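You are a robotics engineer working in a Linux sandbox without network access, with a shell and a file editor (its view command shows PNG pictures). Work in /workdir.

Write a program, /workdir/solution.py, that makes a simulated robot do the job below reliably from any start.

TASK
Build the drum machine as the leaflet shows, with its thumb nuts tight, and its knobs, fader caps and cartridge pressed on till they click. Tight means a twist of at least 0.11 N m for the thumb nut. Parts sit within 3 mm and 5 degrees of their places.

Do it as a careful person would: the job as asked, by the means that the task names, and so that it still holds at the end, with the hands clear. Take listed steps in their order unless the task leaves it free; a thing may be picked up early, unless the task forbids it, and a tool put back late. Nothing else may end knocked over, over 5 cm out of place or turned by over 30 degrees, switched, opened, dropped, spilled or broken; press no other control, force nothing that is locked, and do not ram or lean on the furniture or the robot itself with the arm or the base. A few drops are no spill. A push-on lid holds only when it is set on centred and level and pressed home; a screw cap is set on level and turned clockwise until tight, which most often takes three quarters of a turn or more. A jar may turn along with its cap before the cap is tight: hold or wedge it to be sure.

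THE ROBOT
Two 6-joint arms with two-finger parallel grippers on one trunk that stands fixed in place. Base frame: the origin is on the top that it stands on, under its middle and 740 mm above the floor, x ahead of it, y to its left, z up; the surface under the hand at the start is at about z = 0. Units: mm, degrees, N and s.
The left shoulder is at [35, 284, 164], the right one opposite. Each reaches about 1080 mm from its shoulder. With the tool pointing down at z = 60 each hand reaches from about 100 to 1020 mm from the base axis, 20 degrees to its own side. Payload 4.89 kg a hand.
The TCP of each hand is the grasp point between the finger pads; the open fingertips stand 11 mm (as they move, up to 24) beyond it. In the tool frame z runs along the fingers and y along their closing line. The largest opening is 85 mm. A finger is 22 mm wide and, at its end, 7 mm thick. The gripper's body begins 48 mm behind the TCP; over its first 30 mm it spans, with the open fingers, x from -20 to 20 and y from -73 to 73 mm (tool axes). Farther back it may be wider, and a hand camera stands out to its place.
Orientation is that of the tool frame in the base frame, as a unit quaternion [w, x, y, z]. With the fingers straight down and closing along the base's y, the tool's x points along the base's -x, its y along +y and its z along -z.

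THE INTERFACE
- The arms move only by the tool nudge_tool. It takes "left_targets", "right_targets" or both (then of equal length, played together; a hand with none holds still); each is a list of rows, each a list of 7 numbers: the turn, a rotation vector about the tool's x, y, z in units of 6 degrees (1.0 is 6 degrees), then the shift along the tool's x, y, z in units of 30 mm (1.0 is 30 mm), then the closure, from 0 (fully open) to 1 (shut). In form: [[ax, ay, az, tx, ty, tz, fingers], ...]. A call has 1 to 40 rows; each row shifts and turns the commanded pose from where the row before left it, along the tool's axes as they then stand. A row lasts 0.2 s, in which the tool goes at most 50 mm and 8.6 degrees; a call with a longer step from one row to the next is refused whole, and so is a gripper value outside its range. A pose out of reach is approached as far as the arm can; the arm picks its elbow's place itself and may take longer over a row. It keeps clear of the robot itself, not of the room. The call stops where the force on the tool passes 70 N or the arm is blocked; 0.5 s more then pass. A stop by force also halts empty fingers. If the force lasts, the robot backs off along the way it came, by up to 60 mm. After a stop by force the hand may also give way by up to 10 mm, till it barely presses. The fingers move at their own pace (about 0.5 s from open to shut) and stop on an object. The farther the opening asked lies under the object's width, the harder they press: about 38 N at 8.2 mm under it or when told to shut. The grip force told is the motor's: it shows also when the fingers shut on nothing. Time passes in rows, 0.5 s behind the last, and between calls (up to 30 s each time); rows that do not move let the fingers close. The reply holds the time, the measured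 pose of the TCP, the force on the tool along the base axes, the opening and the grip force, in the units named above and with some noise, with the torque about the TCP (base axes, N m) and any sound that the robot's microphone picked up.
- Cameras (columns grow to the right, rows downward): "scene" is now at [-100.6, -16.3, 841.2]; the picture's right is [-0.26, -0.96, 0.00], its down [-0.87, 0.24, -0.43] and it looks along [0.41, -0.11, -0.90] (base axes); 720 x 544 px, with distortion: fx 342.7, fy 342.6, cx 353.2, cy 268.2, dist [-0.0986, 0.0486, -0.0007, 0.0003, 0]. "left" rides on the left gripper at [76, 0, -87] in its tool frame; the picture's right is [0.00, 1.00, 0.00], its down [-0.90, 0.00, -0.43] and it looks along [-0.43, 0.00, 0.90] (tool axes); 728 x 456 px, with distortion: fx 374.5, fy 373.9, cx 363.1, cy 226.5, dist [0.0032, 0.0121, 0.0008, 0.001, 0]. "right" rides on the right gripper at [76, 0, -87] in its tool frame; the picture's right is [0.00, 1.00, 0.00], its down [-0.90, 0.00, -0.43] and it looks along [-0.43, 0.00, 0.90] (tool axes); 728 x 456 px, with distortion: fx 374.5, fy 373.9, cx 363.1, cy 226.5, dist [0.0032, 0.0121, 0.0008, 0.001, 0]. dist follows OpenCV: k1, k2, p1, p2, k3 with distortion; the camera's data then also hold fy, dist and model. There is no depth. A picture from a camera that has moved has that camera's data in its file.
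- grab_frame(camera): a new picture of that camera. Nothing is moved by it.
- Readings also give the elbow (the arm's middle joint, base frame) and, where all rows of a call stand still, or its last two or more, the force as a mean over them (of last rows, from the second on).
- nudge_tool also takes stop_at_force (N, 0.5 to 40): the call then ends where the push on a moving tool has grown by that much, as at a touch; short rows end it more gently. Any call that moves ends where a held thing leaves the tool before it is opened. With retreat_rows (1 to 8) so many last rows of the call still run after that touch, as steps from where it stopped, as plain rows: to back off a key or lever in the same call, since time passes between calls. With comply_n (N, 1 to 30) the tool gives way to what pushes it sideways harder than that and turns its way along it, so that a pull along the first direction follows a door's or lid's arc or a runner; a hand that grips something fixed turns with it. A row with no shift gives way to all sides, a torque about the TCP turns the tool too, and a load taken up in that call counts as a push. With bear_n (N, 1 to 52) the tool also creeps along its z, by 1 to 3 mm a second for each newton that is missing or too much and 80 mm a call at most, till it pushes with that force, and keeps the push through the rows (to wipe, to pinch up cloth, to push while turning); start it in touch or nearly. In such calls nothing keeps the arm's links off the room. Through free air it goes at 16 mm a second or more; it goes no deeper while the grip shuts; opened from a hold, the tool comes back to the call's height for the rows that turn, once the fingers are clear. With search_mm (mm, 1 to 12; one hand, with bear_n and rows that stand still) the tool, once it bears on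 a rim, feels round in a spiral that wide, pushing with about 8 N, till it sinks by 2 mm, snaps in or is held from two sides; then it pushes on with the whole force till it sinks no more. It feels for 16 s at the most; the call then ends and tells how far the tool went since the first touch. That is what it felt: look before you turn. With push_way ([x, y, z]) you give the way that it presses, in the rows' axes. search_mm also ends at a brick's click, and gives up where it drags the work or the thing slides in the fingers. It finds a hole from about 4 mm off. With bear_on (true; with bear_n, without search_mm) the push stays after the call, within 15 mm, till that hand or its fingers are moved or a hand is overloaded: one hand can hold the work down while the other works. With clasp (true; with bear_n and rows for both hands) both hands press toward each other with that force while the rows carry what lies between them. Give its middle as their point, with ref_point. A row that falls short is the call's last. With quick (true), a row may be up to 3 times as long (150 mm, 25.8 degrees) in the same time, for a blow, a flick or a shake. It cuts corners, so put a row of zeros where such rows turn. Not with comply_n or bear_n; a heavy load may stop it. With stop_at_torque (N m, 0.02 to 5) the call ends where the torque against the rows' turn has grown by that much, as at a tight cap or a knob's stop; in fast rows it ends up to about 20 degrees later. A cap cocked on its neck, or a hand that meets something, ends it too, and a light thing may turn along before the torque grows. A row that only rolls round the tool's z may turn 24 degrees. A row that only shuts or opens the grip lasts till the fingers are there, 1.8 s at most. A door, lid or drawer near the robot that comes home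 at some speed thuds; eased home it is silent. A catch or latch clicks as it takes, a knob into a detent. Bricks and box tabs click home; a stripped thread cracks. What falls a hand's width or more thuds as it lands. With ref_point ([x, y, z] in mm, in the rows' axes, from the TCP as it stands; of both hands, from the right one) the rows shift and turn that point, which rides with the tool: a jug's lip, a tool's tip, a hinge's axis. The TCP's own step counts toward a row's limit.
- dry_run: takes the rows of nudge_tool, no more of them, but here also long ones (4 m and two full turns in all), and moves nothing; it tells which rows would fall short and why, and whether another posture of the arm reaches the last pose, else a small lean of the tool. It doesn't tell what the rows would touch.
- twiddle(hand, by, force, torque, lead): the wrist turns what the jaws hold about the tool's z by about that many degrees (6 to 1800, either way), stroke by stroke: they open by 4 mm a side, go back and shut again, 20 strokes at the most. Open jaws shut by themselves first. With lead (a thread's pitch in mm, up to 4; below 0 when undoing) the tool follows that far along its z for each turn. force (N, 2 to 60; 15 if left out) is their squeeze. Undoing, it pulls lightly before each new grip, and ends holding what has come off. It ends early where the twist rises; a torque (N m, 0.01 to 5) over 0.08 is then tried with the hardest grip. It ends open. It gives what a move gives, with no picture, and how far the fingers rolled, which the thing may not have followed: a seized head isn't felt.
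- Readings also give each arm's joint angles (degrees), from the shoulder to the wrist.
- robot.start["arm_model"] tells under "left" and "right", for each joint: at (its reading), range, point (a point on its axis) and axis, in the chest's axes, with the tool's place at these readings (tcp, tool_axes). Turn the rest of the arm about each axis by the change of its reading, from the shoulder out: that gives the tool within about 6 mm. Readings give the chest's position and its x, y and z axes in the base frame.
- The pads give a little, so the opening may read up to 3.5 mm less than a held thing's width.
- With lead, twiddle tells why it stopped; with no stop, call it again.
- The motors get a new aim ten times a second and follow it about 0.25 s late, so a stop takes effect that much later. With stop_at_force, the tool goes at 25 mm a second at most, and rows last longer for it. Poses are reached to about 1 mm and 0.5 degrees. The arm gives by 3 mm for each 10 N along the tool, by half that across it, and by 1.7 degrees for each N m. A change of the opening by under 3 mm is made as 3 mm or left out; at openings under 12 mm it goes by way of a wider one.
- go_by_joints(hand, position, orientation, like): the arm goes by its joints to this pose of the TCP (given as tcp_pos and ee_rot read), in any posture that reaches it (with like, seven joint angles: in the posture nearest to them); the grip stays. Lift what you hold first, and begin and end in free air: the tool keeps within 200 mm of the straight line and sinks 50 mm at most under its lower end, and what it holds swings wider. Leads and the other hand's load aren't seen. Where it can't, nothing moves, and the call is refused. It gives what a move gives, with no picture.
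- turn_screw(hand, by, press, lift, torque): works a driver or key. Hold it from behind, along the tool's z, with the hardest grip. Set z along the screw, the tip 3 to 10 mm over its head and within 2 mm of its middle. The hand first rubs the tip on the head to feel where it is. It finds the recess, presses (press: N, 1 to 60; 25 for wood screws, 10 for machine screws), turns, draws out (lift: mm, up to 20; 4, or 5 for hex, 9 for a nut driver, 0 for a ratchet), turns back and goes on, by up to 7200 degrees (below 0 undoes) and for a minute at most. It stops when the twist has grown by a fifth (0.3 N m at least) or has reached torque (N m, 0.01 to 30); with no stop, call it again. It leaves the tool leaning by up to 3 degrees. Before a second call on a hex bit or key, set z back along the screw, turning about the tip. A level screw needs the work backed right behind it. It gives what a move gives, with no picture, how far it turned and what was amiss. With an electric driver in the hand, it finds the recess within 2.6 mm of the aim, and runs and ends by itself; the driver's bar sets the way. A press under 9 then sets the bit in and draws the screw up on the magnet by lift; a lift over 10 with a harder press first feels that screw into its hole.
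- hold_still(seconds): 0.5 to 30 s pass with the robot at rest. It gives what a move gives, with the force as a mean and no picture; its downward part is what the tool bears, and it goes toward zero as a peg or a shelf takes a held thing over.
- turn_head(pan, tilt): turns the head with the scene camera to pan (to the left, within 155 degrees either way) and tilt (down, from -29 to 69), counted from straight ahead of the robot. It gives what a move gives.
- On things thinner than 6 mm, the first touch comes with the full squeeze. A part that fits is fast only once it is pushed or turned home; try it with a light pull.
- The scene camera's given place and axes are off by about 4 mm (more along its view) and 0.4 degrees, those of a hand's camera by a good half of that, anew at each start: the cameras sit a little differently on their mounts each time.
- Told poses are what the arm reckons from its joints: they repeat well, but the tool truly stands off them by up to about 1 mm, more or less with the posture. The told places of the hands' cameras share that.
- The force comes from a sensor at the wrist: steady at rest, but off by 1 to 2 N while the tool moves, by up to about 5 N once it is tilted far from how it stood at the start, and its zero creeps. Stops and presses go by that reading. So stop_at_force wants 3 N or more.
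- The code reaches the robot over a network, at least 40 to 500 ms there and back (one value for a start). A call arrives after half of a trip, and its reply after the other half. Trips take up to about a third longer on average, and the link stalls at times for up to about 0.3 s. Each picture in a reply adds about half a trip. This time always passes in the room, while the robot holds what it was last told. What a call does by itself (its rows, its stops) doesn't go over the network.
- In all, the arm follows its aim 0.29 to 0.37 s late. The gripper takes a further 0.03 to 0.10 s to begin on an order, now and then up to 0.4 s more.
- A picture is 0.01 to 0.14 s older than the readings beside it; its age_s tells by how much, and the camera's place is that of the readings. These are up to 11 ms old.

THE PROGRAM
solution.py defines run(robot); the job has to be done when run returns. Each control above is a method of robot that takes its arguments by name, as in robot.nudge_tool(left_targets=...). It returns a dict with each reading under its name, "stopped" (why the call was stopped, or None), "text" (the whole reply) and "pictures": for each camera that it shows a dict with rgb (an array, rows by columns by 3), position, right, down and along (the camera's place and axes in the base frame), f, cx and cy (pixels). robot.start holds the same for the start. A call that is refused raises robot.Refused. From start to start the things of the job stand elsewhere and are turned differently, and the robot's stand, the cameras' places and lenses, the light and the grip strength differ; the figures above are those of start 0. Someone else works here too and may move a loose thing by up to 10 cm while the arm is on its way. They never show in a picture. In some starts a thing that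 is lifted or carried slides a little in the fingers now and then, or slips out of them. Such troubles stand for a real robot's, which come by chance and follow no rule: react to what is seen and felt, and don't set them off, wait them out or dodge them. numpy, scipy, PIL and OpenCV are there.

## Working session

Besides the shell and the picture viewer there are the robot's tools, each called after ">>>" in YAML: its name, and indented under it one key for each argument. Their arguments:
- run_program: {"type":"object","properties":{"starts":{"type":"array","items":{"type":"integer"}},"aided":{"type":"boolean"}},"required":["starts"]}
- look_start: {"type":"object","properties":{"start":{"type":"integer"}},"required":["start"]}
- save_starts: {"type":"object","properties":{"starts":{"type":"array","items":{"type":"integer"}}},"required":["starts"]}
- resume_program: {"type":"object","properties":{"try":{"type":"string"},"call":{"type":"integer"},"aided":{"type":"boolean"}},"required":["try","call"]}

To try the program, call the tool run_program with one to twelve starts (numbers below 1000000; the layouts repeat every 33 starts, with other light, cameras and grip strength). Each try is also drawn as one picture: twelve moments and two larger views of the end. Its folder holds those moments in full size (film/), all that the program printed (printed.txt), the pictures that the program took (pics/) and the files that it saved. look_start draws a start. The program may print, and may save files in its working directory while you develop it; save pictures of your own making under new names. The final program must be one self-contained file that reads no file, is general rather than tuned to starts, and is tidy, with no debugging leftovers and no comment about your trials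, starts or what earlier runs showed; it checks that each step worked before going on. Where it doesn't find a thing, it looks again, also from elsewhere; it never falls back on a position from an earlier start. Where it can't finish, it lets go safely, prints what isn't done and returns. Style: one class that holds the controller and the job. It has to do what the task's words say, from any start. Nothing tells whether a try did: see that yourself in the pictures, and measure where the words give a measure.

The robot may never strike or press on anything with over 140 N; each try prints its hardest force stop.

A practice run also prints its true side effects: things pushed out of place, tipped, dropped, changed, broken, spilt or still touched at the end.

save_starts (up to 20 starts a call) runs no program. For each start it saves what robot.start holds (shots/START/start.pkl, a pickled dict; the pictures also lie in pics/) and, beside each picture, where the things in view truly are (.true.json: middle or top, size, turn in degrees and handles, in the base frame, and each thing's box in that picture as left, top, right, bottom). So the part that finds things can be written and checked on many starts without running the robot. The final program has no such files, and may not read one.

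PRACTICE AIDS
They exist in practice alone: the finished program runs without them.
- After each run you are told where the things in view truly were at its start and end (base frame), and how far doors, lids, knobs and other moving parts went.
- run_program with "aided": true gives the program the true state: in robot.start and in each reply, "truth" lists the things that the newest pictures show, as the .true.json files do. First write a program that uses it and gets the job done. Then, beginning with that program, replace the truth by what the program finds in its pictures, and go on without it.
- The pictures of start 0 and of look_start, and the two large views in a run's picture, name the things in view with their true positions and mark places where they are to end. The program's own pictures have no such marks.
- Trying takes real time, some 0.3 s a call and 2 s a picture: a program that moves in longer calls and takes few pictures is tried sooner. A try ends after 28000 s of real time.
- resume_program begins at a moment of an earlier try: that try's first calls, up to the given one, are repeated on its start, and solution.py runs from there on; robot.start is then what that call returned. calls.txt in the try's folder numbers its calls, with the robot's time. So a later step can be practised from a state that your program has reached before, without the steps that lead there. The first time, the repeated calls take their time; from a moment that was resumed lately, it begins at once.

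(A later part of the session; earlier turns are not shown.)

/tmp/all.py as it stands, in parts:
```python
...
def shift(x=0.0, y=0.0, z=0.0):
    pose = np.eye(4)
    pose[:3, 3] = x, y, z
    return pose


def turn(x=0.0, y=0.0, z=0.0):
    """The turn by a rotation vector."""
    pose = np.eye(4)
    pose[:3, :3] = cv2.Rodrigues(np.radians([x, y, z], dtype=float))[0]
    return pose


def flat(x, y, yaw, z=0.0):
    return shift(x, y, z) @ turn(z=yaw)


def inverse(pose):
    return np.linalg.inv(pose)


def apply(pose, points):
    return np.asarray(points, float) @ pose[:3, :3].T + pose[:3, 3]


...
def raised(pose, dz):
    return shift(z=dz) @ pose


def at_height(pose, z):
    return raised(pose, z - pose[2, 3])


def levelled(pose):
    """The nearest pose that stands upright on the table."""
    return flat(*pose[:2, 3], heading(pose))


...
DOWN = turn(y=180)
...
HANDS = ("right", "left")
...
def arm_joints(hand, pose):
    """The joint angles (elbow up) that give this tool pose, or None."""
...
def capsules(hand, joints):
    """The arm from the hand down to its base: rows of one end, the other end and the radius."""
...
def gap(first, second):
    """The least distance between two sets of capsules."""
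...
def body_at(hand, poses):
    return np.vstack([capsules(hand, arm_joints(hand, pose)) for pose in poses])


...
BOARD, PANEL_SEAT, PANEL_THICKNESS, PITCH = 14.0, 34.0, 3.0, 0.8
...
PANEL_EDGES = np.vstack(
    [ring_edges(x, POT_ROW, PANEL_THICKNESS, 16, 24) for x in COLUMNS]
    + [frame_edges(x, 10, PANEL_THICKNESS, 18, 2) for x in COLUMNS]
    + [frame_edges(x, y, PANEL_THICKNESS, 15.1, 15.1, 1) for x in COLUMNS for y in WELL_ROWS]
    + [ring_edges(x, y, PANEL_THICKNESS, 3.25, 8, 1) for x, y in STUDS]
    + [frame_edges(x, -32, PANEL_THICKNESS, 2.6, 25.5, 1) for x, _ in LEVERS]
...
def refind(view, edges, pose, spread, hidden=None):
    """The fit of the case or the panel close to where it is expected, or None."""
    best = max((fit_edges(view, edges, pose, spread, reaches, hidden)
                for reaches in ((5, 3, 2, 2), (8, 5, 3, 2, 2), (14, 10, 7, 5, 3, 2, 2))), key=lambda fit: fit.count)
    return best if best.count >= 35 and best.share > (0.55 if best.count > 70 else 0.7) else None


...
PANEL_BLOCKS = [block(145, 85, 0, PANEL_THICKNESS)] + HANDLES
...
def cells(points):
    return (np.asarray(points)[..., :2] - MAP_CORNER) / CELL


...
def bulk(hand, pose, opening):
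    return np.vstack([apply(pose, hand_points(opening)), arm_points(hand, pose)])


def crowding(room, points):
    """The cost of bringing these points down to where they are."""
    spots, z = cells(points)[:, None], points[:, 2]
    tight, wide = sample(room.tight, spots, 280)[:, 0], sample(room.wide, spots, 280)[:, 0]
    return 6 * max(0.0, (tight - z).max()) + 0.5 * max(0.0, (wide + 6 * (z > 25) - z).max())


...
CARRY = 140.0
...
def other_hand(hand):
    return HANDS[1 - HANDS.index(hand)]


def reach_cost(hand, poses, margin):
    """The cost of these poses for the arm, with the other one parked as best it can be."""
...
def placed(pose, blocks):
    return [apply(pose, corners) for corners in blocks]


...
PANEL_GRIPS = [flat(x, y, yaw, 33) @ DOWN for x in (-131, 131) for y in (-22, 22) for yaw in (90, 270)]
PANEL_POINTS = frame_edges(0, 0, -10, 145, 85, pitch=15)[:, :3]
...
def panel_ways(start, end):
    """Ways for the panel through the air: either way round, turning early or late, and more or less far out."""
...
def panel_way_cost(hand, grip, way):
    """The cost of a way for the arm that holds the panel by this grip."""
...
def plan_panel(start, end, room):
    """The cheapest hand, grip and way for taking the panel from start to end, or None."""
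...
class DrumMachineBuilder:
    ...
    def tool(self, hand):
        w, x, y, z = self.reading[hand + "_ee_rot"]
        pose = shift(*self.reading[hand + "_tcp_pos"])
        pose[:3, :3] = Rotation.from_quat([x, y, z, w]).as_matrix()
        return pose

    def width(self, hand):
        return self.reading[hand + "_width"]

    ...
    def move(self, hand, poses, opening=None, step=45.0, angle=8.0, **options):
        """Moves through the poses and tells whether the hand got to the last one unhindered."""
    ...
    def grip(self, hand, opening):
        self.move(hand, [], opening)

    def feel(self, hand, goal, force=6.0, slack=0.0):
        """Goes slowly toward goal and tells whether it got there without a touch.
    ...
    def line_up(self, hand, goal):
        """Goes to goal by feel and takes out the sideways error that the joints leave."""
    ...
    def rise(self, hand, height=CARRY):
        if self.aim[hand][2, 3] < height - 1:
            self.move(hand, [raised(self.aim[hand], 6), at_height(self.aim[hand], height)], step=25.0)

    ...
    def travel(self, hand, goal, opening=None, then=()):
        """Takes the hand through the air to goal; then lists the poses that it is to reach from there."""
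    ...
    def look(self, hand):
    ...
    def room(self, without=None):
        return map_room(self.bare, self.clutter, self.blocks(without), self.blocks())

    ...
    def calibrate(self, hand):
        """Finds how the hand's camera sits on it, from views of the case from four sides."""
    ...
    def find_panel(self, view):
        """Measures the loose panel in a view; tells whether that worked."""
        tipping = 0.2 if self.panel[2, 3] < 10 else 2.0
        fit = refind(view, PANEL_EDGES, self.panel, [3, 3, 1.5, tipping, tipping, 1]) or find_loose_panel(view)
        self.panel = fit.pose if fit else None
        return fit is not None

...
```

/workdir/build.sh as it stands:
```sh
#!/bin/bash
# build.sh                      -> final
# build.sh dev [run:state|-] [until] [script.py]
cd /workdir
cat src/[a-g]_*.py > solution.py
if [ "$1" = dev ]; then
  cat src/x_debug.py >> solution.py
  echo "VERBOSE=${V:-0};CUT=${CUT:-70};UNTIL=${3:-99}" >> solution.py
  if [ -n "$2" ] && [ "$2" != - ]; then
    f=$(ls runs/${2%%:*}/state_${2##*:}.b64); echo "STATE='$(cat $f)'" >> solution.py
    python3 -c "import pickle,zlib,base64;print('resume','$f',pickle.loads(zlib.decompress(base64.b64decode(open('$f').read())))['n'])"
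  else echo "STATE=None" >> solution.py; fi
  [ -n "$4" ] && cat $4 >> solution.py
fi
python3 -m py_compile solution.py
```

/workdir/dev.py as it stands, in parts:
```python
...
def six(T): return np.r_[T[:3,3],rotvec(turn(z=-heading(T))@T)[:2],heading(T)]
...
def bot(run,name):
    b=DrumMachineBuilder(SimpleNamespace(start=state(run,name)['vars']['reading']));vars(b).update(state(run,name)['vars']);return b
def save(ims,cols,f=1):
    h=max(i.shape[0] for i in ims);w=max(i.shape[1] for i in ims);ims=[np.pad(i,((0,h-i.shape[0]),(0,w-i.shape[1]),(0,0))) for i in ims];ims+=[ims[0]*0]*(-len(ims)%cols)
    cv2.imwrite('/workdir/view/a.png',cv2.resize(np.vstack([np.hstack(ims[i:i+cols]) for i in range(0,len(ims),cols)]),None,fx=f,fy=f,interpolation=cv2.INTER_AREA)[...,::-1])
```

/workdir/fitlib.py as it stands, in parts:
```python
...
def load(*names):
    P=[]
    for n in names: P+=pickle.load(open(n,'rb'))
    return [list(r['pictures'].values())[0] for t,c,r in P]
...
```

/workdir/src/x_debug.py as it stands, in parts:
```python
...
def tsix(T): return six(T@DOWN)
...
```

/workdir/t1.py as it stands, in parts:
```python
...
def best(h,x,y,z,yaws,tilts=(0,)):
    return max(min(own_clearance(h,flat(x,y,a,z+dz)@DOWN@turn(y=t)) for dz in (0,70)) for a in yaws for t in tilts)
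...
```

```bash
cd /workdir; cat > e4.py <<'E'

def script(s):
    h='right'
    s.calibrate(h)
    def meas(plan,tag):
        view=s.look(h);best=None
        for t in (0,3,6,9,13):
            for y in (0,-4,4):
                g=plan.g0
                piv=shift(*g[:3,3]);T=inverse(g)@piv@turn(y=-t*np.sign(g[0,3]),z=y)@inverse(piv)
                f=refind(view,PANEL_EDGES,view.tool@T,[3,3,3,2,2,2])
                if f and (best is None or f.count>best.count): best=f
            if best and best.share>.8: break
        tr=[(t['yaw'],t['tilt']) for t in s.robot.last.get('truth',[]) if 'panel' in t['name']]
        print('   ',tag,None if best is None else tsix(inverse(best.pose)@view.tool),tr,'w',s.width(h),'gf',s.reading[h+'_gripper_force'])
        return best
    for gy,deep,step in ((22,0,25),(22,0,8),(22,1,25),(20,1,25),(20,1,8),(20,2,25),(20,2,8),(24,1,25)):
        plan=plan_panel(s.panel,raised(s.case,PANEL_SEAT),s.room(without=s.panel))
        g=plan.grip=plan.grip.copy();g[1,3]=np.sign(g[1,3])*gy
        s.travel(h,at_height(s.panel@g,CARRY),30);s.find_panel(s.look(h))
        start=levelled(s.panel)
        s.move(h,[at_height(start@g,CARRY-15)]);s.line_up(h,start@g)
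        if deep:
            s.grip(h,15);s.feel(h,raised(s.aim[h],-12),4,slack=10)
            if deep==2: s.move(h,[raised(s.aim[h],2)])
        s.grip(h,0)
        plan.g0=inverse(start)@s.tool(h);g=g.copy();g[2,3]=plan.g0[2,3]
        print(gy,deep,step,tsix(plan.g0))
        way=[at_height(p,125)@g for p in plan.way]
        s.move(h,[raised(s.aim[h],12),way[0]],step=10.,angle=2.);meas(plan,'up')
        s.move(h,way,step=step,angle=step/5);meas(plan,'there')
        s.move(h,way[::-1],step=step,angle=step/5);f=meas(plan,'back')
        g2=g if f is None else inverse(f.pose)@s.tool(h)
        s.move(h,[raised(start,40)@g2],step=10.,angle=2.)
        s.feel(h,raised(start@g2,-1),slack=4);s.grip(h,30);s.rise(h)
        s.travel(h,at_height(start@g,CARRY),30);s.find_panel(s.look(h))
E
./build.sh dev 025_start4:09 99 e4.py
```

```text
resume runs/025_start4/state_09.b64 185
```

>>> resume_program:
  try: "025_start4"
  call: 185
  aided: true

```text
start 4: the program ran to its end; ended at 450 s after 31 calls; force stops 0; side effects: none; picture: runs/026_start4/film.png
truly, at the start (base frame, mm): drum machine case middle [313.0, -250.0, 25.0], turned -90.0 degrees; red pad middle [76.0, -67.0, 15.0], turned 139.0 degrees; red pad middle [336.0, 154.0, 15.0], turned 153.0 degrees; yellow pad middle [355.0, 72.0, 15.0], turned -19.0 degrees; yellow pad middle [560.0, 82.0, 15.0], turned 27.0 degrees; green pad middle [135.0, 53.0, 15.0], turned 156.0 degrees; green pad middle [61.0, -178.0, 15.0], turned 78.0 degrees; blue pad middle [231.0, 27.0, 15.0], turned -128.0 degrees; blue pad middle [346.0, -30.0, 15.0], turned 75.0 degrees; top panel middle [297.0, -555.0, 18.0], turned 164.0 degrees; thumb nut middle [169.0, -237.0, 8.0], turned -98.0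 degrees; thumb nut middle [105.0, 110.0, 8.0], turned -110.0 degrees; thumb nut middle [194.0, -184.0, 8.0], turned 123.0 degrees; thumb nut middle [492.0, -262.0, 8.0], turned 40.0 degrees; red knob middle [458.0, -43.0, 9.0], turned -9.0 degrees; yellow knob middle [505.0, 16.0, 9.0], turned 13.0 degrees
truly, at the end (base frame, mm): drum machine case middle [296.0, -505.0, 25.0], turned -174.0 degrees; red pad middle [382.0, -440.0, 29.0], turned 96.0 degrees; red pad middle [386.0, -484.0, 29.0], turned 6.0 degrees; yellow pad middle [338.0, -445.0, 29.0], turned -174.0 degrees; yellow pad middle [343.0, -489.0, 29.0], turned -84.0 degrees; green pad middle [294.0, -450.0, 29.0], turned 96.0 degrees; green pad middle [299.0, -493.0, 29.0], turned 6.0 degrees; blue pad middle [251.0, -454.0, 29.0], turned 96.0 degrees; blue pad middle [255.0, -498.0, 29.0], turned 6.0 degrees; top panel middle [328.0, -629.0, 45.0], turned -179.0 degrees; thumb nut middle [169.0, -237.0, 8.0], turned -98.0 degrees; thumb nut middle [105.0, 110.0, 8.0], turned -110.0 degrees; thumb nut middle [194.0, -184.0, 8.0], turned 123.0 degrees; thumb nut middle [492.0, -262.0, 8.0], turned 40.0 degrees; red knob middle [458.0, -43.0, 9.0], turned -9.0 degrees; yellow knob middle [505.0, 16.0, 9.0], turned 13.0 degrees
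22 0 25 [-130.9  -21.9   33.6   -0.    -0.    90. ]
    up [-130.9  -22.2   33.8   -1.7   -0.1   88.6] [(166.0, 2)] w 8.0 gf 27.5
    there None [(-82.0, 23)] w 9.7 gf 28.0
    back None [(171.0, 21)] w 10.8 gf 28.3
CRASH
```

```bash
cd /workdir; python3 - <<'E'
s=open('e4.py').read()
s=s.replace("((22,0,25),(22,0,8),(22,1,25),(20,1,25),(20,1,8),(20,2,25),(20,2,8),(24,1,25))","((22,1,8),(22,1,25),(20,1,25),(22,2,25),(24,1,25),(22,0,8))")
s=s.replace("at_height(p,125)","at_height(p,230)")
s=s.replace("s.feel(h,raised(start@g2,-1),slack=4)","s.move(h,[raised(start@g2,2)],step=5.)")
open('e4.py','w').write(s)
E
./build.sh dev 025_start4:09 99 e4.py; grep -h "gripper_force" /dev/null; python3 - <<'E'
import pickle,glob,zlib,base64
for d in sorted(glob.glob('/workdir/runs/02[45]_*')):
    r=pickle.loads(zlib.decompress(base64.b64decode(open(d+'/state_02.b64').read())))['vars']['reading']
    print(d,r['left_gripper_force'],r['right_gripper_force'],r['left_width'],r['right_width'])
E
```

```text
resume runs/025_start4/state_09.b64 185
/workdir/runs/024_start0 30.2 28.7 0.0 0.0
/workdir/runs/024_start1 35.8 32.9 0.0 0.0
/workdir/runs/024_start12 31.0 30.6 0.0 0.0
/workdir/runs/024_start2 23.3 22.6 0.0 0.0
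/workdir/runs/025_start10 22.6 21.4 0.0 0.0
/workdir/runs/025_start11 27.5 27.8 0.0 0.0
/workdir/runs/025_start4 22.7 21.6 0.0 0.0
/workdir/runs/025_start5 31.9 32.3 0.0 0.0
/workdir/runs/025_start6 28.3 27.8 0.0 0.0
/workdir/runs/025_start7 24.9 23.8 0.0 0.0
/workdir/runs/025_start8 30.4 29.5 0.0 0.0
/workdir/runs/025_start9 23.3 20.8 0.0 0.0
```

>>> resume_program:
  try: "025_start4"
  call: 185
  aided: true

```text
start 4: the program ran to its end; ended at 750 s after 140 calls; force stops 3, the hardest at 90 N; side effects: none; picture: runs/027_start4/film.png
truly, at the start (base frame, mm): drum machine case middle [313.0, -250.0, 25.0], turned -90.0 degrees; red pad middle [76.0, -67.0, 15.0], turned 139.0 degrees; red pad middle [336.0, 154.0, 15.0], turned 153.0 degrees; yellow pad middle [355.0, 72.0, 15.0], turned -19.0 degrees; yellow pad middle [560.0, 82.0, 15.0], turned 27.0 degrees; green pad middle [135.0, 53.0, 15.0], turned 156.0 degrees; green pad middle [61.0, -178.0, 15.0], turned 78.0 degrees; blue pad middle [231.0, 27.0, 15.0], turned -128.0 degrees; blue pad middle [346.0, -30.0, 15.0], turned 75.0 degrees; top panel middle [297.0, -555.0, 18.0], turned 164.0 degrees; thumb nut middle [169.0, -237.0, 8.0], turned -98.0 degrees; thumb nut middle [105.0, 110.0, 8.0], turned -110.0 degrees; thumb nut middle [194.0, -184.0, 8.0], turned 123.0 degrees; thumb nut middle [492.0, -262.0, 8.0], turned 40.0 degrees; red knob middle [458.0, -43.0, 9.0], turned -9.0 degrees; yellow knob middle [505.0, 16.0, 9.0], turned 13.0 degrees
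truly, at the end (base frame, mm): drum machine case middle [317.0, -248.0, 25.0], turned -92.0 degrees; red pad middle [266.0, -154.0, 29.0], turned 178.0 degrees; red pad middle [309.0, -156.0, 29.0], turned 88.0 degrees; yellow pad middle [264.0, -198.0, 29.0], turned -92.0 degrees; yellow pad middle [309.0, -200.0, 29.0], turned -2.0 degrees; green pad middle [262.0, -242.0, 29.0], turned 178.0 degrees; green pad middle [307.0, -243.0, 29.0], turned 88.0 degrees; blue pad middle [261.0, -286.0, 29.0], turned 178.0 degrees; blue pad middle [305.0, -288.0, 29.0], turned 88.0 degrees; top panel middle [460.0, -228.0, 54.0], turned -78.0 degrees; thumb nut middle [169.0, -237.0, 8.0], turned -98.0 degrees; thumb nut middle [105.0, 110.0, 8.0], turned -110.0 degrees; thumb nut middle [194.0, -184.0, 8.0], turned 123.0 degrees; red knob middle [458.0, -43.0, 9.0], turned -9.0 degrees; yellow knob middle [505.0, 16.0, 9.0], turned 13.0 degrees; green knob middle [560.0, 134.0, 9.0], turned 91.0 degrees
22 1 8 [-130.5  -22.2   27.4    0.    -0.    89.8]
    up [-131.8  -22.6   27.8   -4.3   -0.3   88.3] [(166.0, 5)] w 10.4 gf 28.1
    there [-131.9  -22.2   27.    -4.6   -0.2   87.9] [(-88.0, 4)] w 10.4 gf 27.5
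    back [-131.8  -22.6   27.9   -4.3   -0.4   87.6] [(167.0, 4)] w 10.4 gf 27.7
22 1 25 [-130.   -22.    27.4    0.1   -0.1   90.1]
    up [-131.9  -22.7   27.8   -4.3   -0.3   88.3] [(166.0, 5)] w 10.4 gf 27.5
    there [-131.9  -22.7   27.7   -4.5   -0.6   87.3] [(-87.0, 4)] w 10.4 gf 28.0
    back [-131.8  -22.7   27.9   -4.6   -1.1   86.6] [(168.0, 5)] w 10.4 gf 28.0
20 1 25 [-130.6  -20.3   27.5   -0.     0.2   89.9]
    up [-131.8  -21.1   27.8   -4.2   -0.2   88.5] [(167.0, 5)] w 10.4 gf 28.1
    there [-131.8  -21.    27.7   -4.6   -0.6   87.2] [(-88.0, 5)] w 10.4 gf 28.3
    back [-131.7  -21.1   28.    -4.6   -1.3   86.6] [(168.0, 5)] w 10.4 gf 27.8
22 2 25 [-131.6  -21.4   29.3    0.     0.3   89.8]
    up [-131.9  -21.7   29.5   -4.9   -0.3   86.9] [(169.0, 5)] w 10.4 gf 27.7
    there [-132.   -21.2   28.8   -5.5   -1.3   85.8] [(-86.0, 6)] w 10.4 gf 27.8
    back [-132.   -21.8   29.7   -5.3   -2.9   85.7] [(170.0, 6)] w 10.4 gf 28.0
24 1 25 [-130.5  -23.3   27.5   -0.1    0.4   89.6]
    up [-131.9  -24.    27.9   -4.3   -0.    88.1] [(167.0, 4)] w 10.4 gf 28.1
    there [-132.   -23.5   27.2   -4.8   -0.4   86.9] [(-87.0, 5)] w 10.4 gf 28.3
    back [-131.9  -24.    28.    -4.7   -1.2   86.5] [(169.0, 5)] w 10.4 gf 27.5
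22 0 8 [-130.9  -22.1   33.6   -0.1   -0.1   90. ]
    up [-131.2  -22.8   34.    -3.2   -0.4   87.1] [(168.0, 3)] w 8.4 gf 28.2
    there None [(-71.0, 42)] w 10.1 gf 27.9
    back None [(-125.0, 52)] w 8.7 gf 27.6
```

```bash
cd /workdir; grep -n '!#' runs/027_start4/log.txt | cut -c1-250; awk '/== 13 /,0' runs/025_start6/log.txt | cut -c1-420 | head -16; grep -E '^ take|survey' runs/025_start6/log.txt | cut -c1-200 | head -20; echo; grep -B1 -A6 '^ take #9' runs/025_start10/log.txt | cut -c1-420 | head -20
```

```text
138:  !#319 nudge r  [449.7, -243.4, 293.9] F [1.6, 2.7, 3.4] w 8.7 stopped in row 39 (right hand): the force on the tool passed its limit at 76 N (the readings are from after the stop); the command 
140:  !#321 nudge r  [456.3, -264.2, 301.3] F [1.8, 2.6, 3.9] w 8.7 stopped in row 6 (right hand): the force on the tool passed its limit at 90 N (the readings are from after the stop); the commande 
141:  !#322 nudge r  [462.5, -282.4, 305.9] F [2.2, 3.5, 5.0] w 8.7 stopped in row 9 (right hand): the force on the tool passed its limit at 78 N (the readings are from after the stop); the commande 
== 13 thumb nut #288 t=953 cpu=19
 take #288 yellow nut right [ 31.3 307.2   0.    0.    0.    0.1] cost 60 RELAY [289.6 105.5  29.2  -0.  -36.   20. ] tool [  0.  -36.   50.1]
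   .289 nudge l  [49.2, 202.1, 607.7] F [-0.1, 0.1, -0.4] w 0.0  
  !#290 nudge r  [26.1, 295.9, 276.2] F [-0.8, 4.0, -1.0] w 32.0 stopped in row 18 (left hand): the arm was blocked (arm near the other arm); the commanded pose is now the measured one {' reach, approached as far as the arm can': 'row 18 (row 18: the arm would meet the other arm; short by 16.0 mm and 0.0 degrees)'}
  !fly FAILED #290 right [ 22.9 297.1 140.    0.  -36.   50.1] [ 26.1 295.9 276.2  -0.4 -35.8  49.7]
   .291 nudge r  [23.4, 296.9, 246.1] F [-0.7, 3.7, -0.2] w 32.0  {' reach, approached as far as the arm can': 'row 3 (row 3: the arm would meet the other arm; short by 35.0 mm and 0.0 degrees)'}
   .292 nudge r  [23.4, 296.8, 246.1] F [-1.0, 3.6, -0.2] w 32.0  
  !fly FAILED #292 right [ 22.9 297.1 140.    0.  -36.   50.1] [ 23.4 296.8 246.1  -0.1 -36.2  50.2]
   .293 nudge r  [23.5, 296.8, 259.6] F [-0.7, 3.7, -0.9] w 32.0  
  !take FAILED #293 32.0 seen False [ 31.3 307.2   0.    0.    0.    0.1]
 take #293 yellow nut right [ 31.3 307.2   0.    0.    0.    0.1] cost 56 RELAY [289.6 105.5  29.2  -0.  -36.   20. ] tool [  0.  -36.   50.1]
   .294 nudge l  [62.9, 208.1, 607.7] F [-0.5, -0.2, -0.8] w 0.0  {' reach, approached as far as the arm can': 'row 1 (row 1: the arm would meet the other arm; short by 18.0 mm and 0.0 degrees)'}
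   .295 nudge l  [62.9, 208.0, 607.7] F [-0.4, -0.3, -0.8] w 0.0  
  !fly FAILED #295 left [276.6 447.1 607.5  -0.   -0.    0. ] [ 62.9 208.  607.7   0.   -0.    0. ]
   .296 nudge r  [22.3, 297.4, 261.6] F [-0.8, 3.6, 0.0] w 32.0  {' reach, approached as far as the arm can': 'row 2 (row 2: the arm would meet the other arm; short by 16.0 mm and 0.0 degrees)'}
   .297 nudge r  [22.3, 297.4, 261.6] F [-0.6, 3.7, 0.1] w 32.0  
== 0 survey #0 t=0 cpu=1
 survey [ 315.  -117.9    0.3    0.     0.   -88.4] [ 269.4 -491.2    0.1   -0.     0.1 -117.8] {'pad': 8, 'nut': 4, 'knob': 4, 'cap': 2, 'cartridge': 1}
 take #15 red pad left [113.2 115.3   0.    0.    0.   19.1] cost 1  tool [ -0.   -0.  109.1]
 take #30 red pad left [110.7 109.    0.    0.    0.   19.3] cost 1  tool [  0.   -0.  -70.7]
 take #32 red pad left [ 62.9 148.4   0.    0.    0.   20.5] cost 1  tool [ -0.   -0.  110.5]
 take #49 red pad right [215.1 256.6   0.    0.    0.   16.4] cost 4  tool [   0.    -0.  -163.6]
 take #79 yellow pad right [428.6  82.6   0.    0.    0.   46.8] cost 1  tool [ -0.   -0.  136.8]
 take #96 yellow pad right [333.  234.2   0.    0.    0.   67. ] cost 10  tool [  0.  -0. -23.]
 take #113 green pad right [ 165.9 -105.6    0.     0.     0.    41.5] cost 0  tool [ -0.   -0.  131.5]
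 take #130 green pad right [458.1 153.6   0.    0.    0.   49.7] cost 9  tool [-0.  -0.  49.7]
 take #150 blue pad right [290.1 316.6   0.    0.    0.   17.2] cost 0  tool [  0.   -0.  107.2]
 take #170 blue pad right [108.8 -11.3   0.    0.    0.   82.1] cost 10  tool [ -0.   -0.  172.1]
 take #213 yellow nut right [312.4 118.6   0.    0.    0.    0.4] cost 0  tool [   0.    -0.  -169.6]
 take #236 yellow nut right [190.1 153.7   0.    0.    0.    1. ] cost 2  tool [ -0.  -0. 171.]
 take #259 yellow nut left [ 49.8 103.7   0.    0.    0.   -0.3] cost 6  tool [   0.    -0.  -150.3]
 take #288 yellow nut right [ 31.3 307.2   0.    0.    0.    0.1] cost 60 RELAY [289.6 105.5  29.2  -0.  -36.   20. ] tool [  0.  -36.   50.1]
 take #293 yellow nut right [ 31.3 307.2   0.    0.    0.    0.1] cost 56 RELAY [289.6 105.5  29.2  -0.  -36.   20. ] tool [  0.  -36.   50.1]
 take #300 yellow nut right [ 31.3 307.2   0.    0.    0.    0.1] cost 56 RELAY [289.6 105.5  29.2  -0.  -36.   20. ] tool [  0.  -36.   50.1]
 take #306 yellow nut right [ 31.3 307.2   0.    0.    0.    0.1] cost 56 RELAY [289.6 105.5  29.2  -0.  -36.   20. ] tool [  0.  -36.   50.1]
 take #312 yellow nut right [ 31.3 307.2   0.    0.    0.    0.1] cost 56 RELAY [289.6 105.5  29.2  -0.  -36.   20. ] tool [  0.  -36.   50.1]

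== 4 yellow pad #94 t=207 cpu=9
 take #94 yellow pad left [  71.7 -201.8    0.     0.     0.    25.6] cost 14  tool [ -0.   -0.  -64.4]
   .95 nudge r  [49.8, -202.4, 607.9] F [0.7, 0.1, -0.8] w 0.0  
   .96 nudge l  [68.0, -151.3, 319.9] F [0.7, -0.2, -0.2] w 39.9  {' reach, approached as far as the arm can': 'row 13 (row 13: the arm would meet the other arm; short by 26.0 mm and 3.0 degrees)'}
   .97 nudge l  [68.2, -151.2, 320.0] F [0.7, -0.2, -0.1] w 39.9  
  !fly FAILED #97 left [  71.7 -201.8  140.    -0.    -0.   -64.4] [  68.2 -151.2  320.    -0.1    0.4  -56.5]
   .98 nudge l  [68.2, -151.2, 320.0] F [0.5, 0.4, 0.3] w 39.9  {' reach, approached as far as the arm can': 'row 1 (row 1: the arm would meet the other arm; short by 32.0 mm and 4.0 degrees)'}
   .99 nudge l  [68.2, -151.2, 320.0] F [0.7, 0.0, 0.4] w 39.9  
--
  !take FAILED #99 39.9 seen False [  71.7 -201.8    0.     0.     0.    25.6]
 take #99 yellow pad left [  71.7 -201.8    0.     0.     0.    25.6] cost 10  tool [ -0.   -0.  -64.4]
   .100 nudge l  [68.2, -151.2, 320.0] F [0.4, -0.1, -0.1] w 39.9  {' reach, approached as far as the arm can': 'row 1 (row 1: the arm would meet the other arm; short by 32.0 mm and 4.0 degrees)'}
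   .101 nudge l  [68.2, -151.2, 320.0] F [0.7, 0.0, -0.5] w 39.9  
  !fly FAILED #101 left [  71.7 -201.8  140.    -0.    -0.   -64.4] [  68.2 -151.2  320.     0.1    0.3  -56.5]
   .102 nudge l  [68.2, -151.2, 320.0] F [0.7, 0.2, -0.1] w 39.9  {' reach, approached as far as the arm can': 'row 1 (row 1: the arm would meet the other arm; short by 32.0 mm and 4.0 degrees)'}
   .103 nudge l  [68.2, -151.2, 320.0] F [0.5, -0.4, -0.1] w 39.9  
  !fly FAILED #103 left [  71.7 -201.8  140.    -0.    -0.   -64.4] [  68.2 -151.2  320.    -0.1    0.4  -56.5]
```

```bash
cd /workdir; cat t12.py; cat mock.py | head -60; grep -E 'survey' runs/025_start11/log.txt; python3 - <<'E'
import json,numpy as np
rows=[]
for k in range(33):
    for f in ('scene','left','right'):
        try: T=json.load(open(f'/workdir/shots/{k}/pics/000_{f}.true.json'))['things']
        except Exception as e: continue
        for t in T:
            c=t['centre']
            if c[0]<170 and 'panel' not in t['name']: rows.append((k,t['name'],c[0],c[1]))
rows=sorted(set(rows),key=lambda r:min(np.hypot(r[2]-60,abs(r[3])-420),np.hypot(r[2],r[3])+60))
for r in rows[:40]: print(r,round(np.hypot(r[2]-60,abs(r[3])-420)),round(np.hypot(r[2],r[3])))
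E
```

```text
from dev import *
from multiprocessing import Pool
def one(k):
    T={t['name']:t for t in truth(k)}
    c,p=T.get('drum machine case'),T.get('top panel')
    if not p: return k,'nopanel'
    case=flat(*c['centre'][:2],c['yaw']);pan=flat(*p['centre'][:2],p['yaw'])
    x,y=MAP_POINTS[...,0],MAP_POINTS[...,1];bare=~((x>530)&(abs(y-c['centre'][1]-30)<230))
    B=placed(case,CASE_BLOCKS);r=map_room(bare,bare&False,B,B)
    t=time.time();pl=plan_panel(pan,raised(case,34),r)
    nuts=[]
    for sx,sy in STUDS:
        part=SimpleNamespace(pose=shift(330,60),blind=[]);goals=[(g,0) for g in alike('nut',case@shift(sx,sy,37))]
        a=plan_carry(part,upright_grips('nut',[0]),goals,r,(),(0,40,80,120,160));b=a or plan_carry(part,upright_grips('nut',[0]),goals,r,(),(0,40))
        nuts.append(b and b.hand[0]+('' if a else '*')+str(round(b.cost)))
    return k,pl and (pl.hand[0],round(pl.cost)),round(time.time()-t),*nuts
print('; '.join(str(r).replace("'",'').replace(',','') for r in Pool(2).map(one,range(33))))
# kinematic mock: replays stored survey pictures for the survey, then blank pictures; only for catching crashes
from dev import *
class R:
    Refused=RuntimeError
    def __init__(s,k):
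        s.start=pickle.load(open(f'shots/{k%33}/start.pkl','rb'));s.d=dict(s.start);s.T={};s.P=pickle.load(open(SURVEYS[k],'rb'));s.i=0
        for h in HANDS:
            q=s.d[h+'_ee_rot'];T=shift(*s.d[h+'_tcp_pos']);T[:3,:3]=Rotation.from_quat(q[1:]+q[:1]).as_matrix();s.T[h]=T
    def nudge_tool(s,left_targets=None,right_targets=None,**k):
        h='left' if left_targets else 'right'
        for r in left_targets or right_targets:
            s.T[h]=s.T[h]@shift(*np.array(r[3:6])*30)@turn(*np.array(r[:3])*6);s.d['clock']+=.2
        q=Rotation.from_matrix(s.T[h][:3,:3]).as_quat()
        s.d=dict(s.d,stopped=None,text='');s.d.update({h+'_tcp_pos':list(s.T[h][:3,3]),h+'_ee_rot':[q[3],*q[:3]],h+'_width':85*(1-r[6])});return s.d
    def grab_frame(s,camera):
        e=s.P[min(s.i,4)];s.i+=1;return dict(pictures={camera:e[2]['pictures'][e[1]]},stopped=None)
if __name__=='__main__':
    b=DrumMachineBuilder(R(int(sys.argv[1])));t=time.time();b.survey();print(time.time()-t,six(b.case),six(b.panel),len(b.loose))
    for p in b.loose:
        t=time.time();seat={'pad':shift(-92,-55,14),'nut':shift(130,-70,37),'knob':shift(40,50,40),'cap':shift(103,-20,40),'cartridge':shift(84,50,20)}[p.kind]
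        pl=b.plan_part(p,seat)
        print(p.colour,p.kind,six(p.pose)[[0,1,5]],'%.2f'%p.merit,pl and (pl.hand,round(pl.cost),round(pl.pick_cost),round(lean(pl.grip)),pl.seat is None and six(pl.goal)),'%.1fs'%(time.time()-t))
== 0 survey #0 t=0 cpu=1
 survey [ 309.1 -301.8    1.    -0.    -0.   -89.9] [ 192.9 -635.8    1.     0.1   -0.1   96.3] {'pad': 8, 'nut': 4, 'knob': 4, 'cap': 2, 'cartridge': 1}
(6, 'thumb nut', 32.0, 306.0) 117 308
(31, 'red knob', 24.0, 71.0) 351 75
(10, 'green pad', 136.0, 301.0) 141 330
(25, 'green pad', 80.0, 31.0) 390 86
(17, 'thumb nut', 80.0, 35.0) 386 87
(2, 'red pad', 75.0, -59.0) 361 95
(32, 'yellow pad', 61.0, -78.0) 342 99
(12, 'red knob', 23.0, -98.0) 324 101
(4, 'red pad', 76.0, -67.0) 353 101
(12, 'yellow pad', 84.0, -57.0) 364 102
(5, 'green pad', 99.0, 27.0) 395 103
(10, 'thumb nut', 100.0, -24.0) 398 103
(19, 'blue pad', 164.0, 294.0) 163 337
(32, 'red pad', 103.0, -27.0) 395 106
(28, 'green pad', 71.0, -82.0) 338 108
(11, 'blue pad', 103.0, 35.0) 387 109
(25, 'green pad', 70.0, -85.0) 335 110
(16, 'yellow pad', 95.0, 56.0) 366 110
(28, 'yellow knob', 77.0, 79.0) 341 110
(9, 'yellow pad', 99.0, 51.0) 371 111
(6, 'blue pad', 111.0, -9.0) 414 111
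(13, 'thumb nut', 107.0, -34.0) 389 112
(21, 'thumb nut', 50.0, 101.0) 319 113
(6, 'thumb nut', 49.0, 103.0) 317 114
(25, 'yellow pad', 59.0, 98.0) 322 114
(25, 'yellow pad', 114.0, -252.0) 176 277
(32, 'thumb nut', 92.0, -246.0) 177 263
(27, 'green pad', 57.0, 103.0) 317 118
(2, 'thumb nut', 104.0, 58.0) 365 119
(24, 'yellow knob', 108.0, 53.0) 370 120
(16, 'green pad', 117.0, -248.0) 181 274
(23, 'red pad', 125.0, -249.0) 183 279
(22, 'thumb nut', 86.0, -89.0) 332 124
(11, 'green pad', 141.0, -255.0) 184 291
(9, 'red pad', 73.0, -101.0) 319 125
(30, 'yellow pad', 27.0, -123.0) 299 126
(22, 'red pad', 99.0, 234.0) 190 254
(16, 'yellow pad', -1.0, 131.0) 295 131
(15, 'red pad', 89.0, 99.0) 322 133
(26, 'red knob', 136.0, 0.0) 427 136
```

```bash
cd /workdir; cat > s1.py <<'E'
from dev import *
def pairs(A,B):
    G=np.array([[gap(a[None],b[None]) for b in B] for a in A]);i=np.argsort(G.ravel())[:4];return [(k//12,k%12,round(G.ravel()[k])) for k in i.tolist()]
for h,T,pan in (('left',flat(68.2,-151.2,-56.5,320)@DOWN,55),('left',flat(71.7,-201.8,-64.4,280)@DOWN,55),('left',flat(71.7,-201.8,-64.4,140)@DOWN,55),('left',flat(71.7,-201.8,-64.4,40)@DOWN,55),('right',flat(26.1,295.9,49.7,276)@turn(y=-36)@DOWN,55),('right',flat(23.4,296.8,50.2,246)@turn(y=-36)@DOWN,55),('right',flat(22.3,297.4,50.2,261.6)@turn(y=-36)@DOWN,51)):
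    o=other_hand(h);print(h,arm_joints(h,T),pairs(body_at(h,[T]),capsules(o,[pan,-25,65,40,90,pan])))
E
python3 s1.py; python3 -c "
import pickle
r=pickle.load(open('/workdir/shots/0/start.pkl','rb'));print(r['arm_model']['right'])"; grep -n dry_run *.py | head
```

```text
left [75.61  8.65 84.59 93.24 90.   19.11] [(5, 3, -39), (1, 3, -36), (5, 2, 6), (1, 2, 7)]
left [76.48 16.19 81.16 97.35 90.   12.08] [(5, 3, -3), (1, 3, 0), (6, 3, 29), (5, 2, 45)]
left [ 76.48  21.74  95.06 116.8   90.    12.08] [(2, 9, 28), (2, 10, 46), (3, 9, 48), (0, 9, 58)]
left [ 76.48  29.26 100.9  130.16  90.    12.08] [(2, 9, 43), (0, 9, 47), (2, 10, 61), (0, 10, 63)]
right [ 89.24  20.9   89.74 139.9  111.97  33.73] [(3, 9, -13), (2, 9, -13), (0, 9, 25), (3, 10, 34)]
right [ 89.4   22.54  92.17 144.08 111.81  33.42] [(3, 9, -28), (2, 9, -27), (3, 10, 6), (0, 9, 11)]
right [ 89.51  21.79  90.75 141.88 111.86  33.52] [(2, 9, -31), (3, 9, -30), (0, 9, 8), (3, 10, 17)]
{'at': [4.84, 12.8, 0.0, 86.35, 99.13, 89.99, 4.99], 'range': [[-170.0, 170.0], [-95.0, 112.0], [0.0, 0.0], [2.0, 164.0], [-66.0, 273.0], [-170.0, 170.0], [-175.0, 175.0]], 'point': [[60.0, -420.0, 0.0], [48.4, -282.5, 0.0], [48.4, -282.5, 0.0], [153.2, -405.1, 414.5], [538.9, -372.4, 352.1], [528.1, -245.9, 352.1], [627.7, -237.4, 252.1]], 'axis': [[0.0, 0.0, 1.0], [-0.0843, 0.9964, 0.0], [0.0, 0.0, 0.0], [-0.0843, 0.9964, 0.0], [0.0843, -0.9964, 0.0], [-0.9964, -0.0843, 0.0004], [-0.0004, 0.0002, -1.0]], 'slides': [False, False, False, False, False, False, False], 'tcp': [627.7, -237.4, 110.0], 'tool_axes': [[-1.0, 0.0026, 0.0004], [0.0026, 1.0, 0.0002], [-0.0004, 0.0002, -1.0]]}
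```

View /workdir/runs/025_start6/film.png

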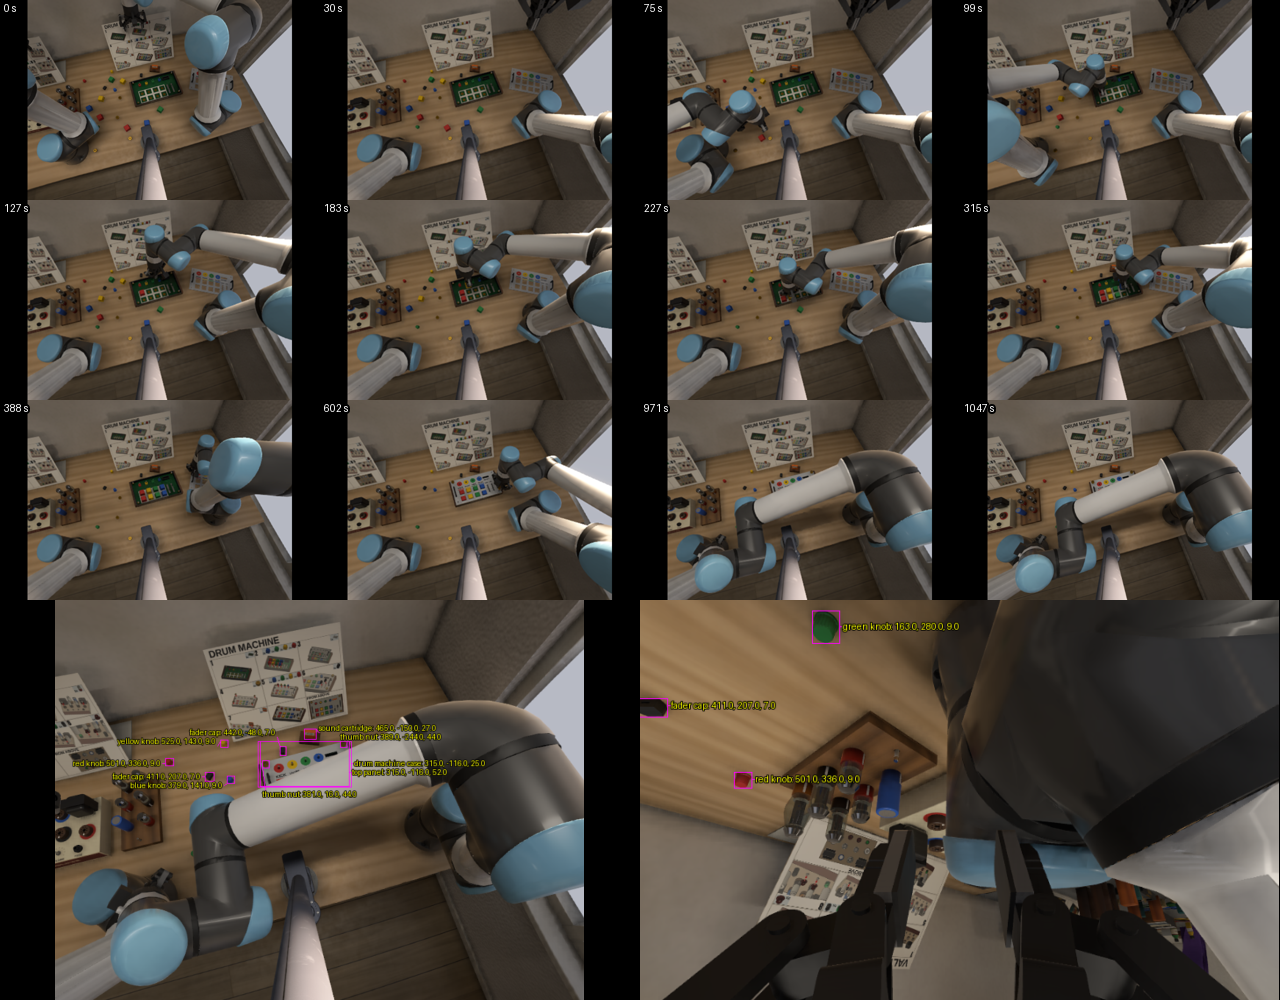

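```bash
cd /workdir; cat > s1.py <<'E'
from dev import *
b=bot('025_start11','09');room=b.room(without=b.panel);print(six(b.panel),six(b.case))
start,end=b.panel,raised(b.case,34)
ways = sorted(((cost + max(crowding(room, apply(pose, PANEL_POINTS)) for pose in way), way) for cost, way in panel_ways(start, end)), key=lambda pair: pair[0])
print([round(c) for c,w in ways])
for hand, grip in itertools.product(HANDS, PANEL_GRIPS):
    print(hand,six(grip@DOWN)[[0,1,5]],crowding(room,bulk(hand,start@grip,30)),reach_cost(hand,[start@grip,at_height(start@grip,CARRY)],2),reach_cost(hand,[end@grip],2),[(round(c),round(x)) for c,w in ways for x in [panel_way_cost(hand,grip,w)] if x<1e3][:4])
im=np.dstack([np.clip(room.tight*2,0,255),np.clip(room.wide*2,0,255),b.bare*120]).astype(np.uint8)
for p in placed(b.panel,PANEL_BLOCKS): cv2.polylines(im,[cv2.convexHull(cells(p).astype(np.int32))],True,(0,255,0))
save([im.transpose(1,0,2)[::-1,::-1].copy()],1)
E
python3 s1.py
```

```text
[ 192.89 -635.84    1.04    0.12   -0.11   96.27] [ 311.77 -299.61    0.2    -0.03   -0.04  -89.79]
[2, 2, 2, 2, 2, 2, 2, 3, 3, 3, 3, 3, 3, 3, 3, 3, 3, 3, 3, 3, 3, 3, 3, 4, 4, 5, 8, 15, 60, 60, 61, 61, 67, 83, 101, 225, 241, 267, 323, 323, 323, 323, 345, 397, 422, 425, 462, 462]
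right [-131.  -22.   90.] 152.6318882444029 0.0 0.0 []
right [-131.  -22.  -90.] 152.63188824440286 0.0 0.0 []
right [-131.   22.   90.] 0.0 0.0 0.0 []
right [-131.   22.  -90.] 0.0 0.0 0.0 []
right [131. -22.  90.] 0.0 inf 11.208177145030731 []
right [131. -22. -90.] 0.0 inf 11.208177145030731 []
right [131.  22.  90.] 0.0 inf 0.0 []
right [131.  22. -90.] 0.0 inf 0.0 []
left [-131.  -22.   90.] 152.6318882444029 inf 0.0 []
left [-131.  -22.  -90.] 152.63188824440286 inf 0.0 []
left [-131.   22.   90.] 0.0 inf 0.0 []
left [-131.   22.  -90.] 0.0 inf 0.0 []
left [131. -22.  90.] 0.0 inf 0.0 []
left [131. -22. -90.] 0.0 inf 0.0 []
left [131.  22.  90.] 0.0 inf 0.0 []
left [131.  22. -90.] 0.0 inf 0.0 []
```

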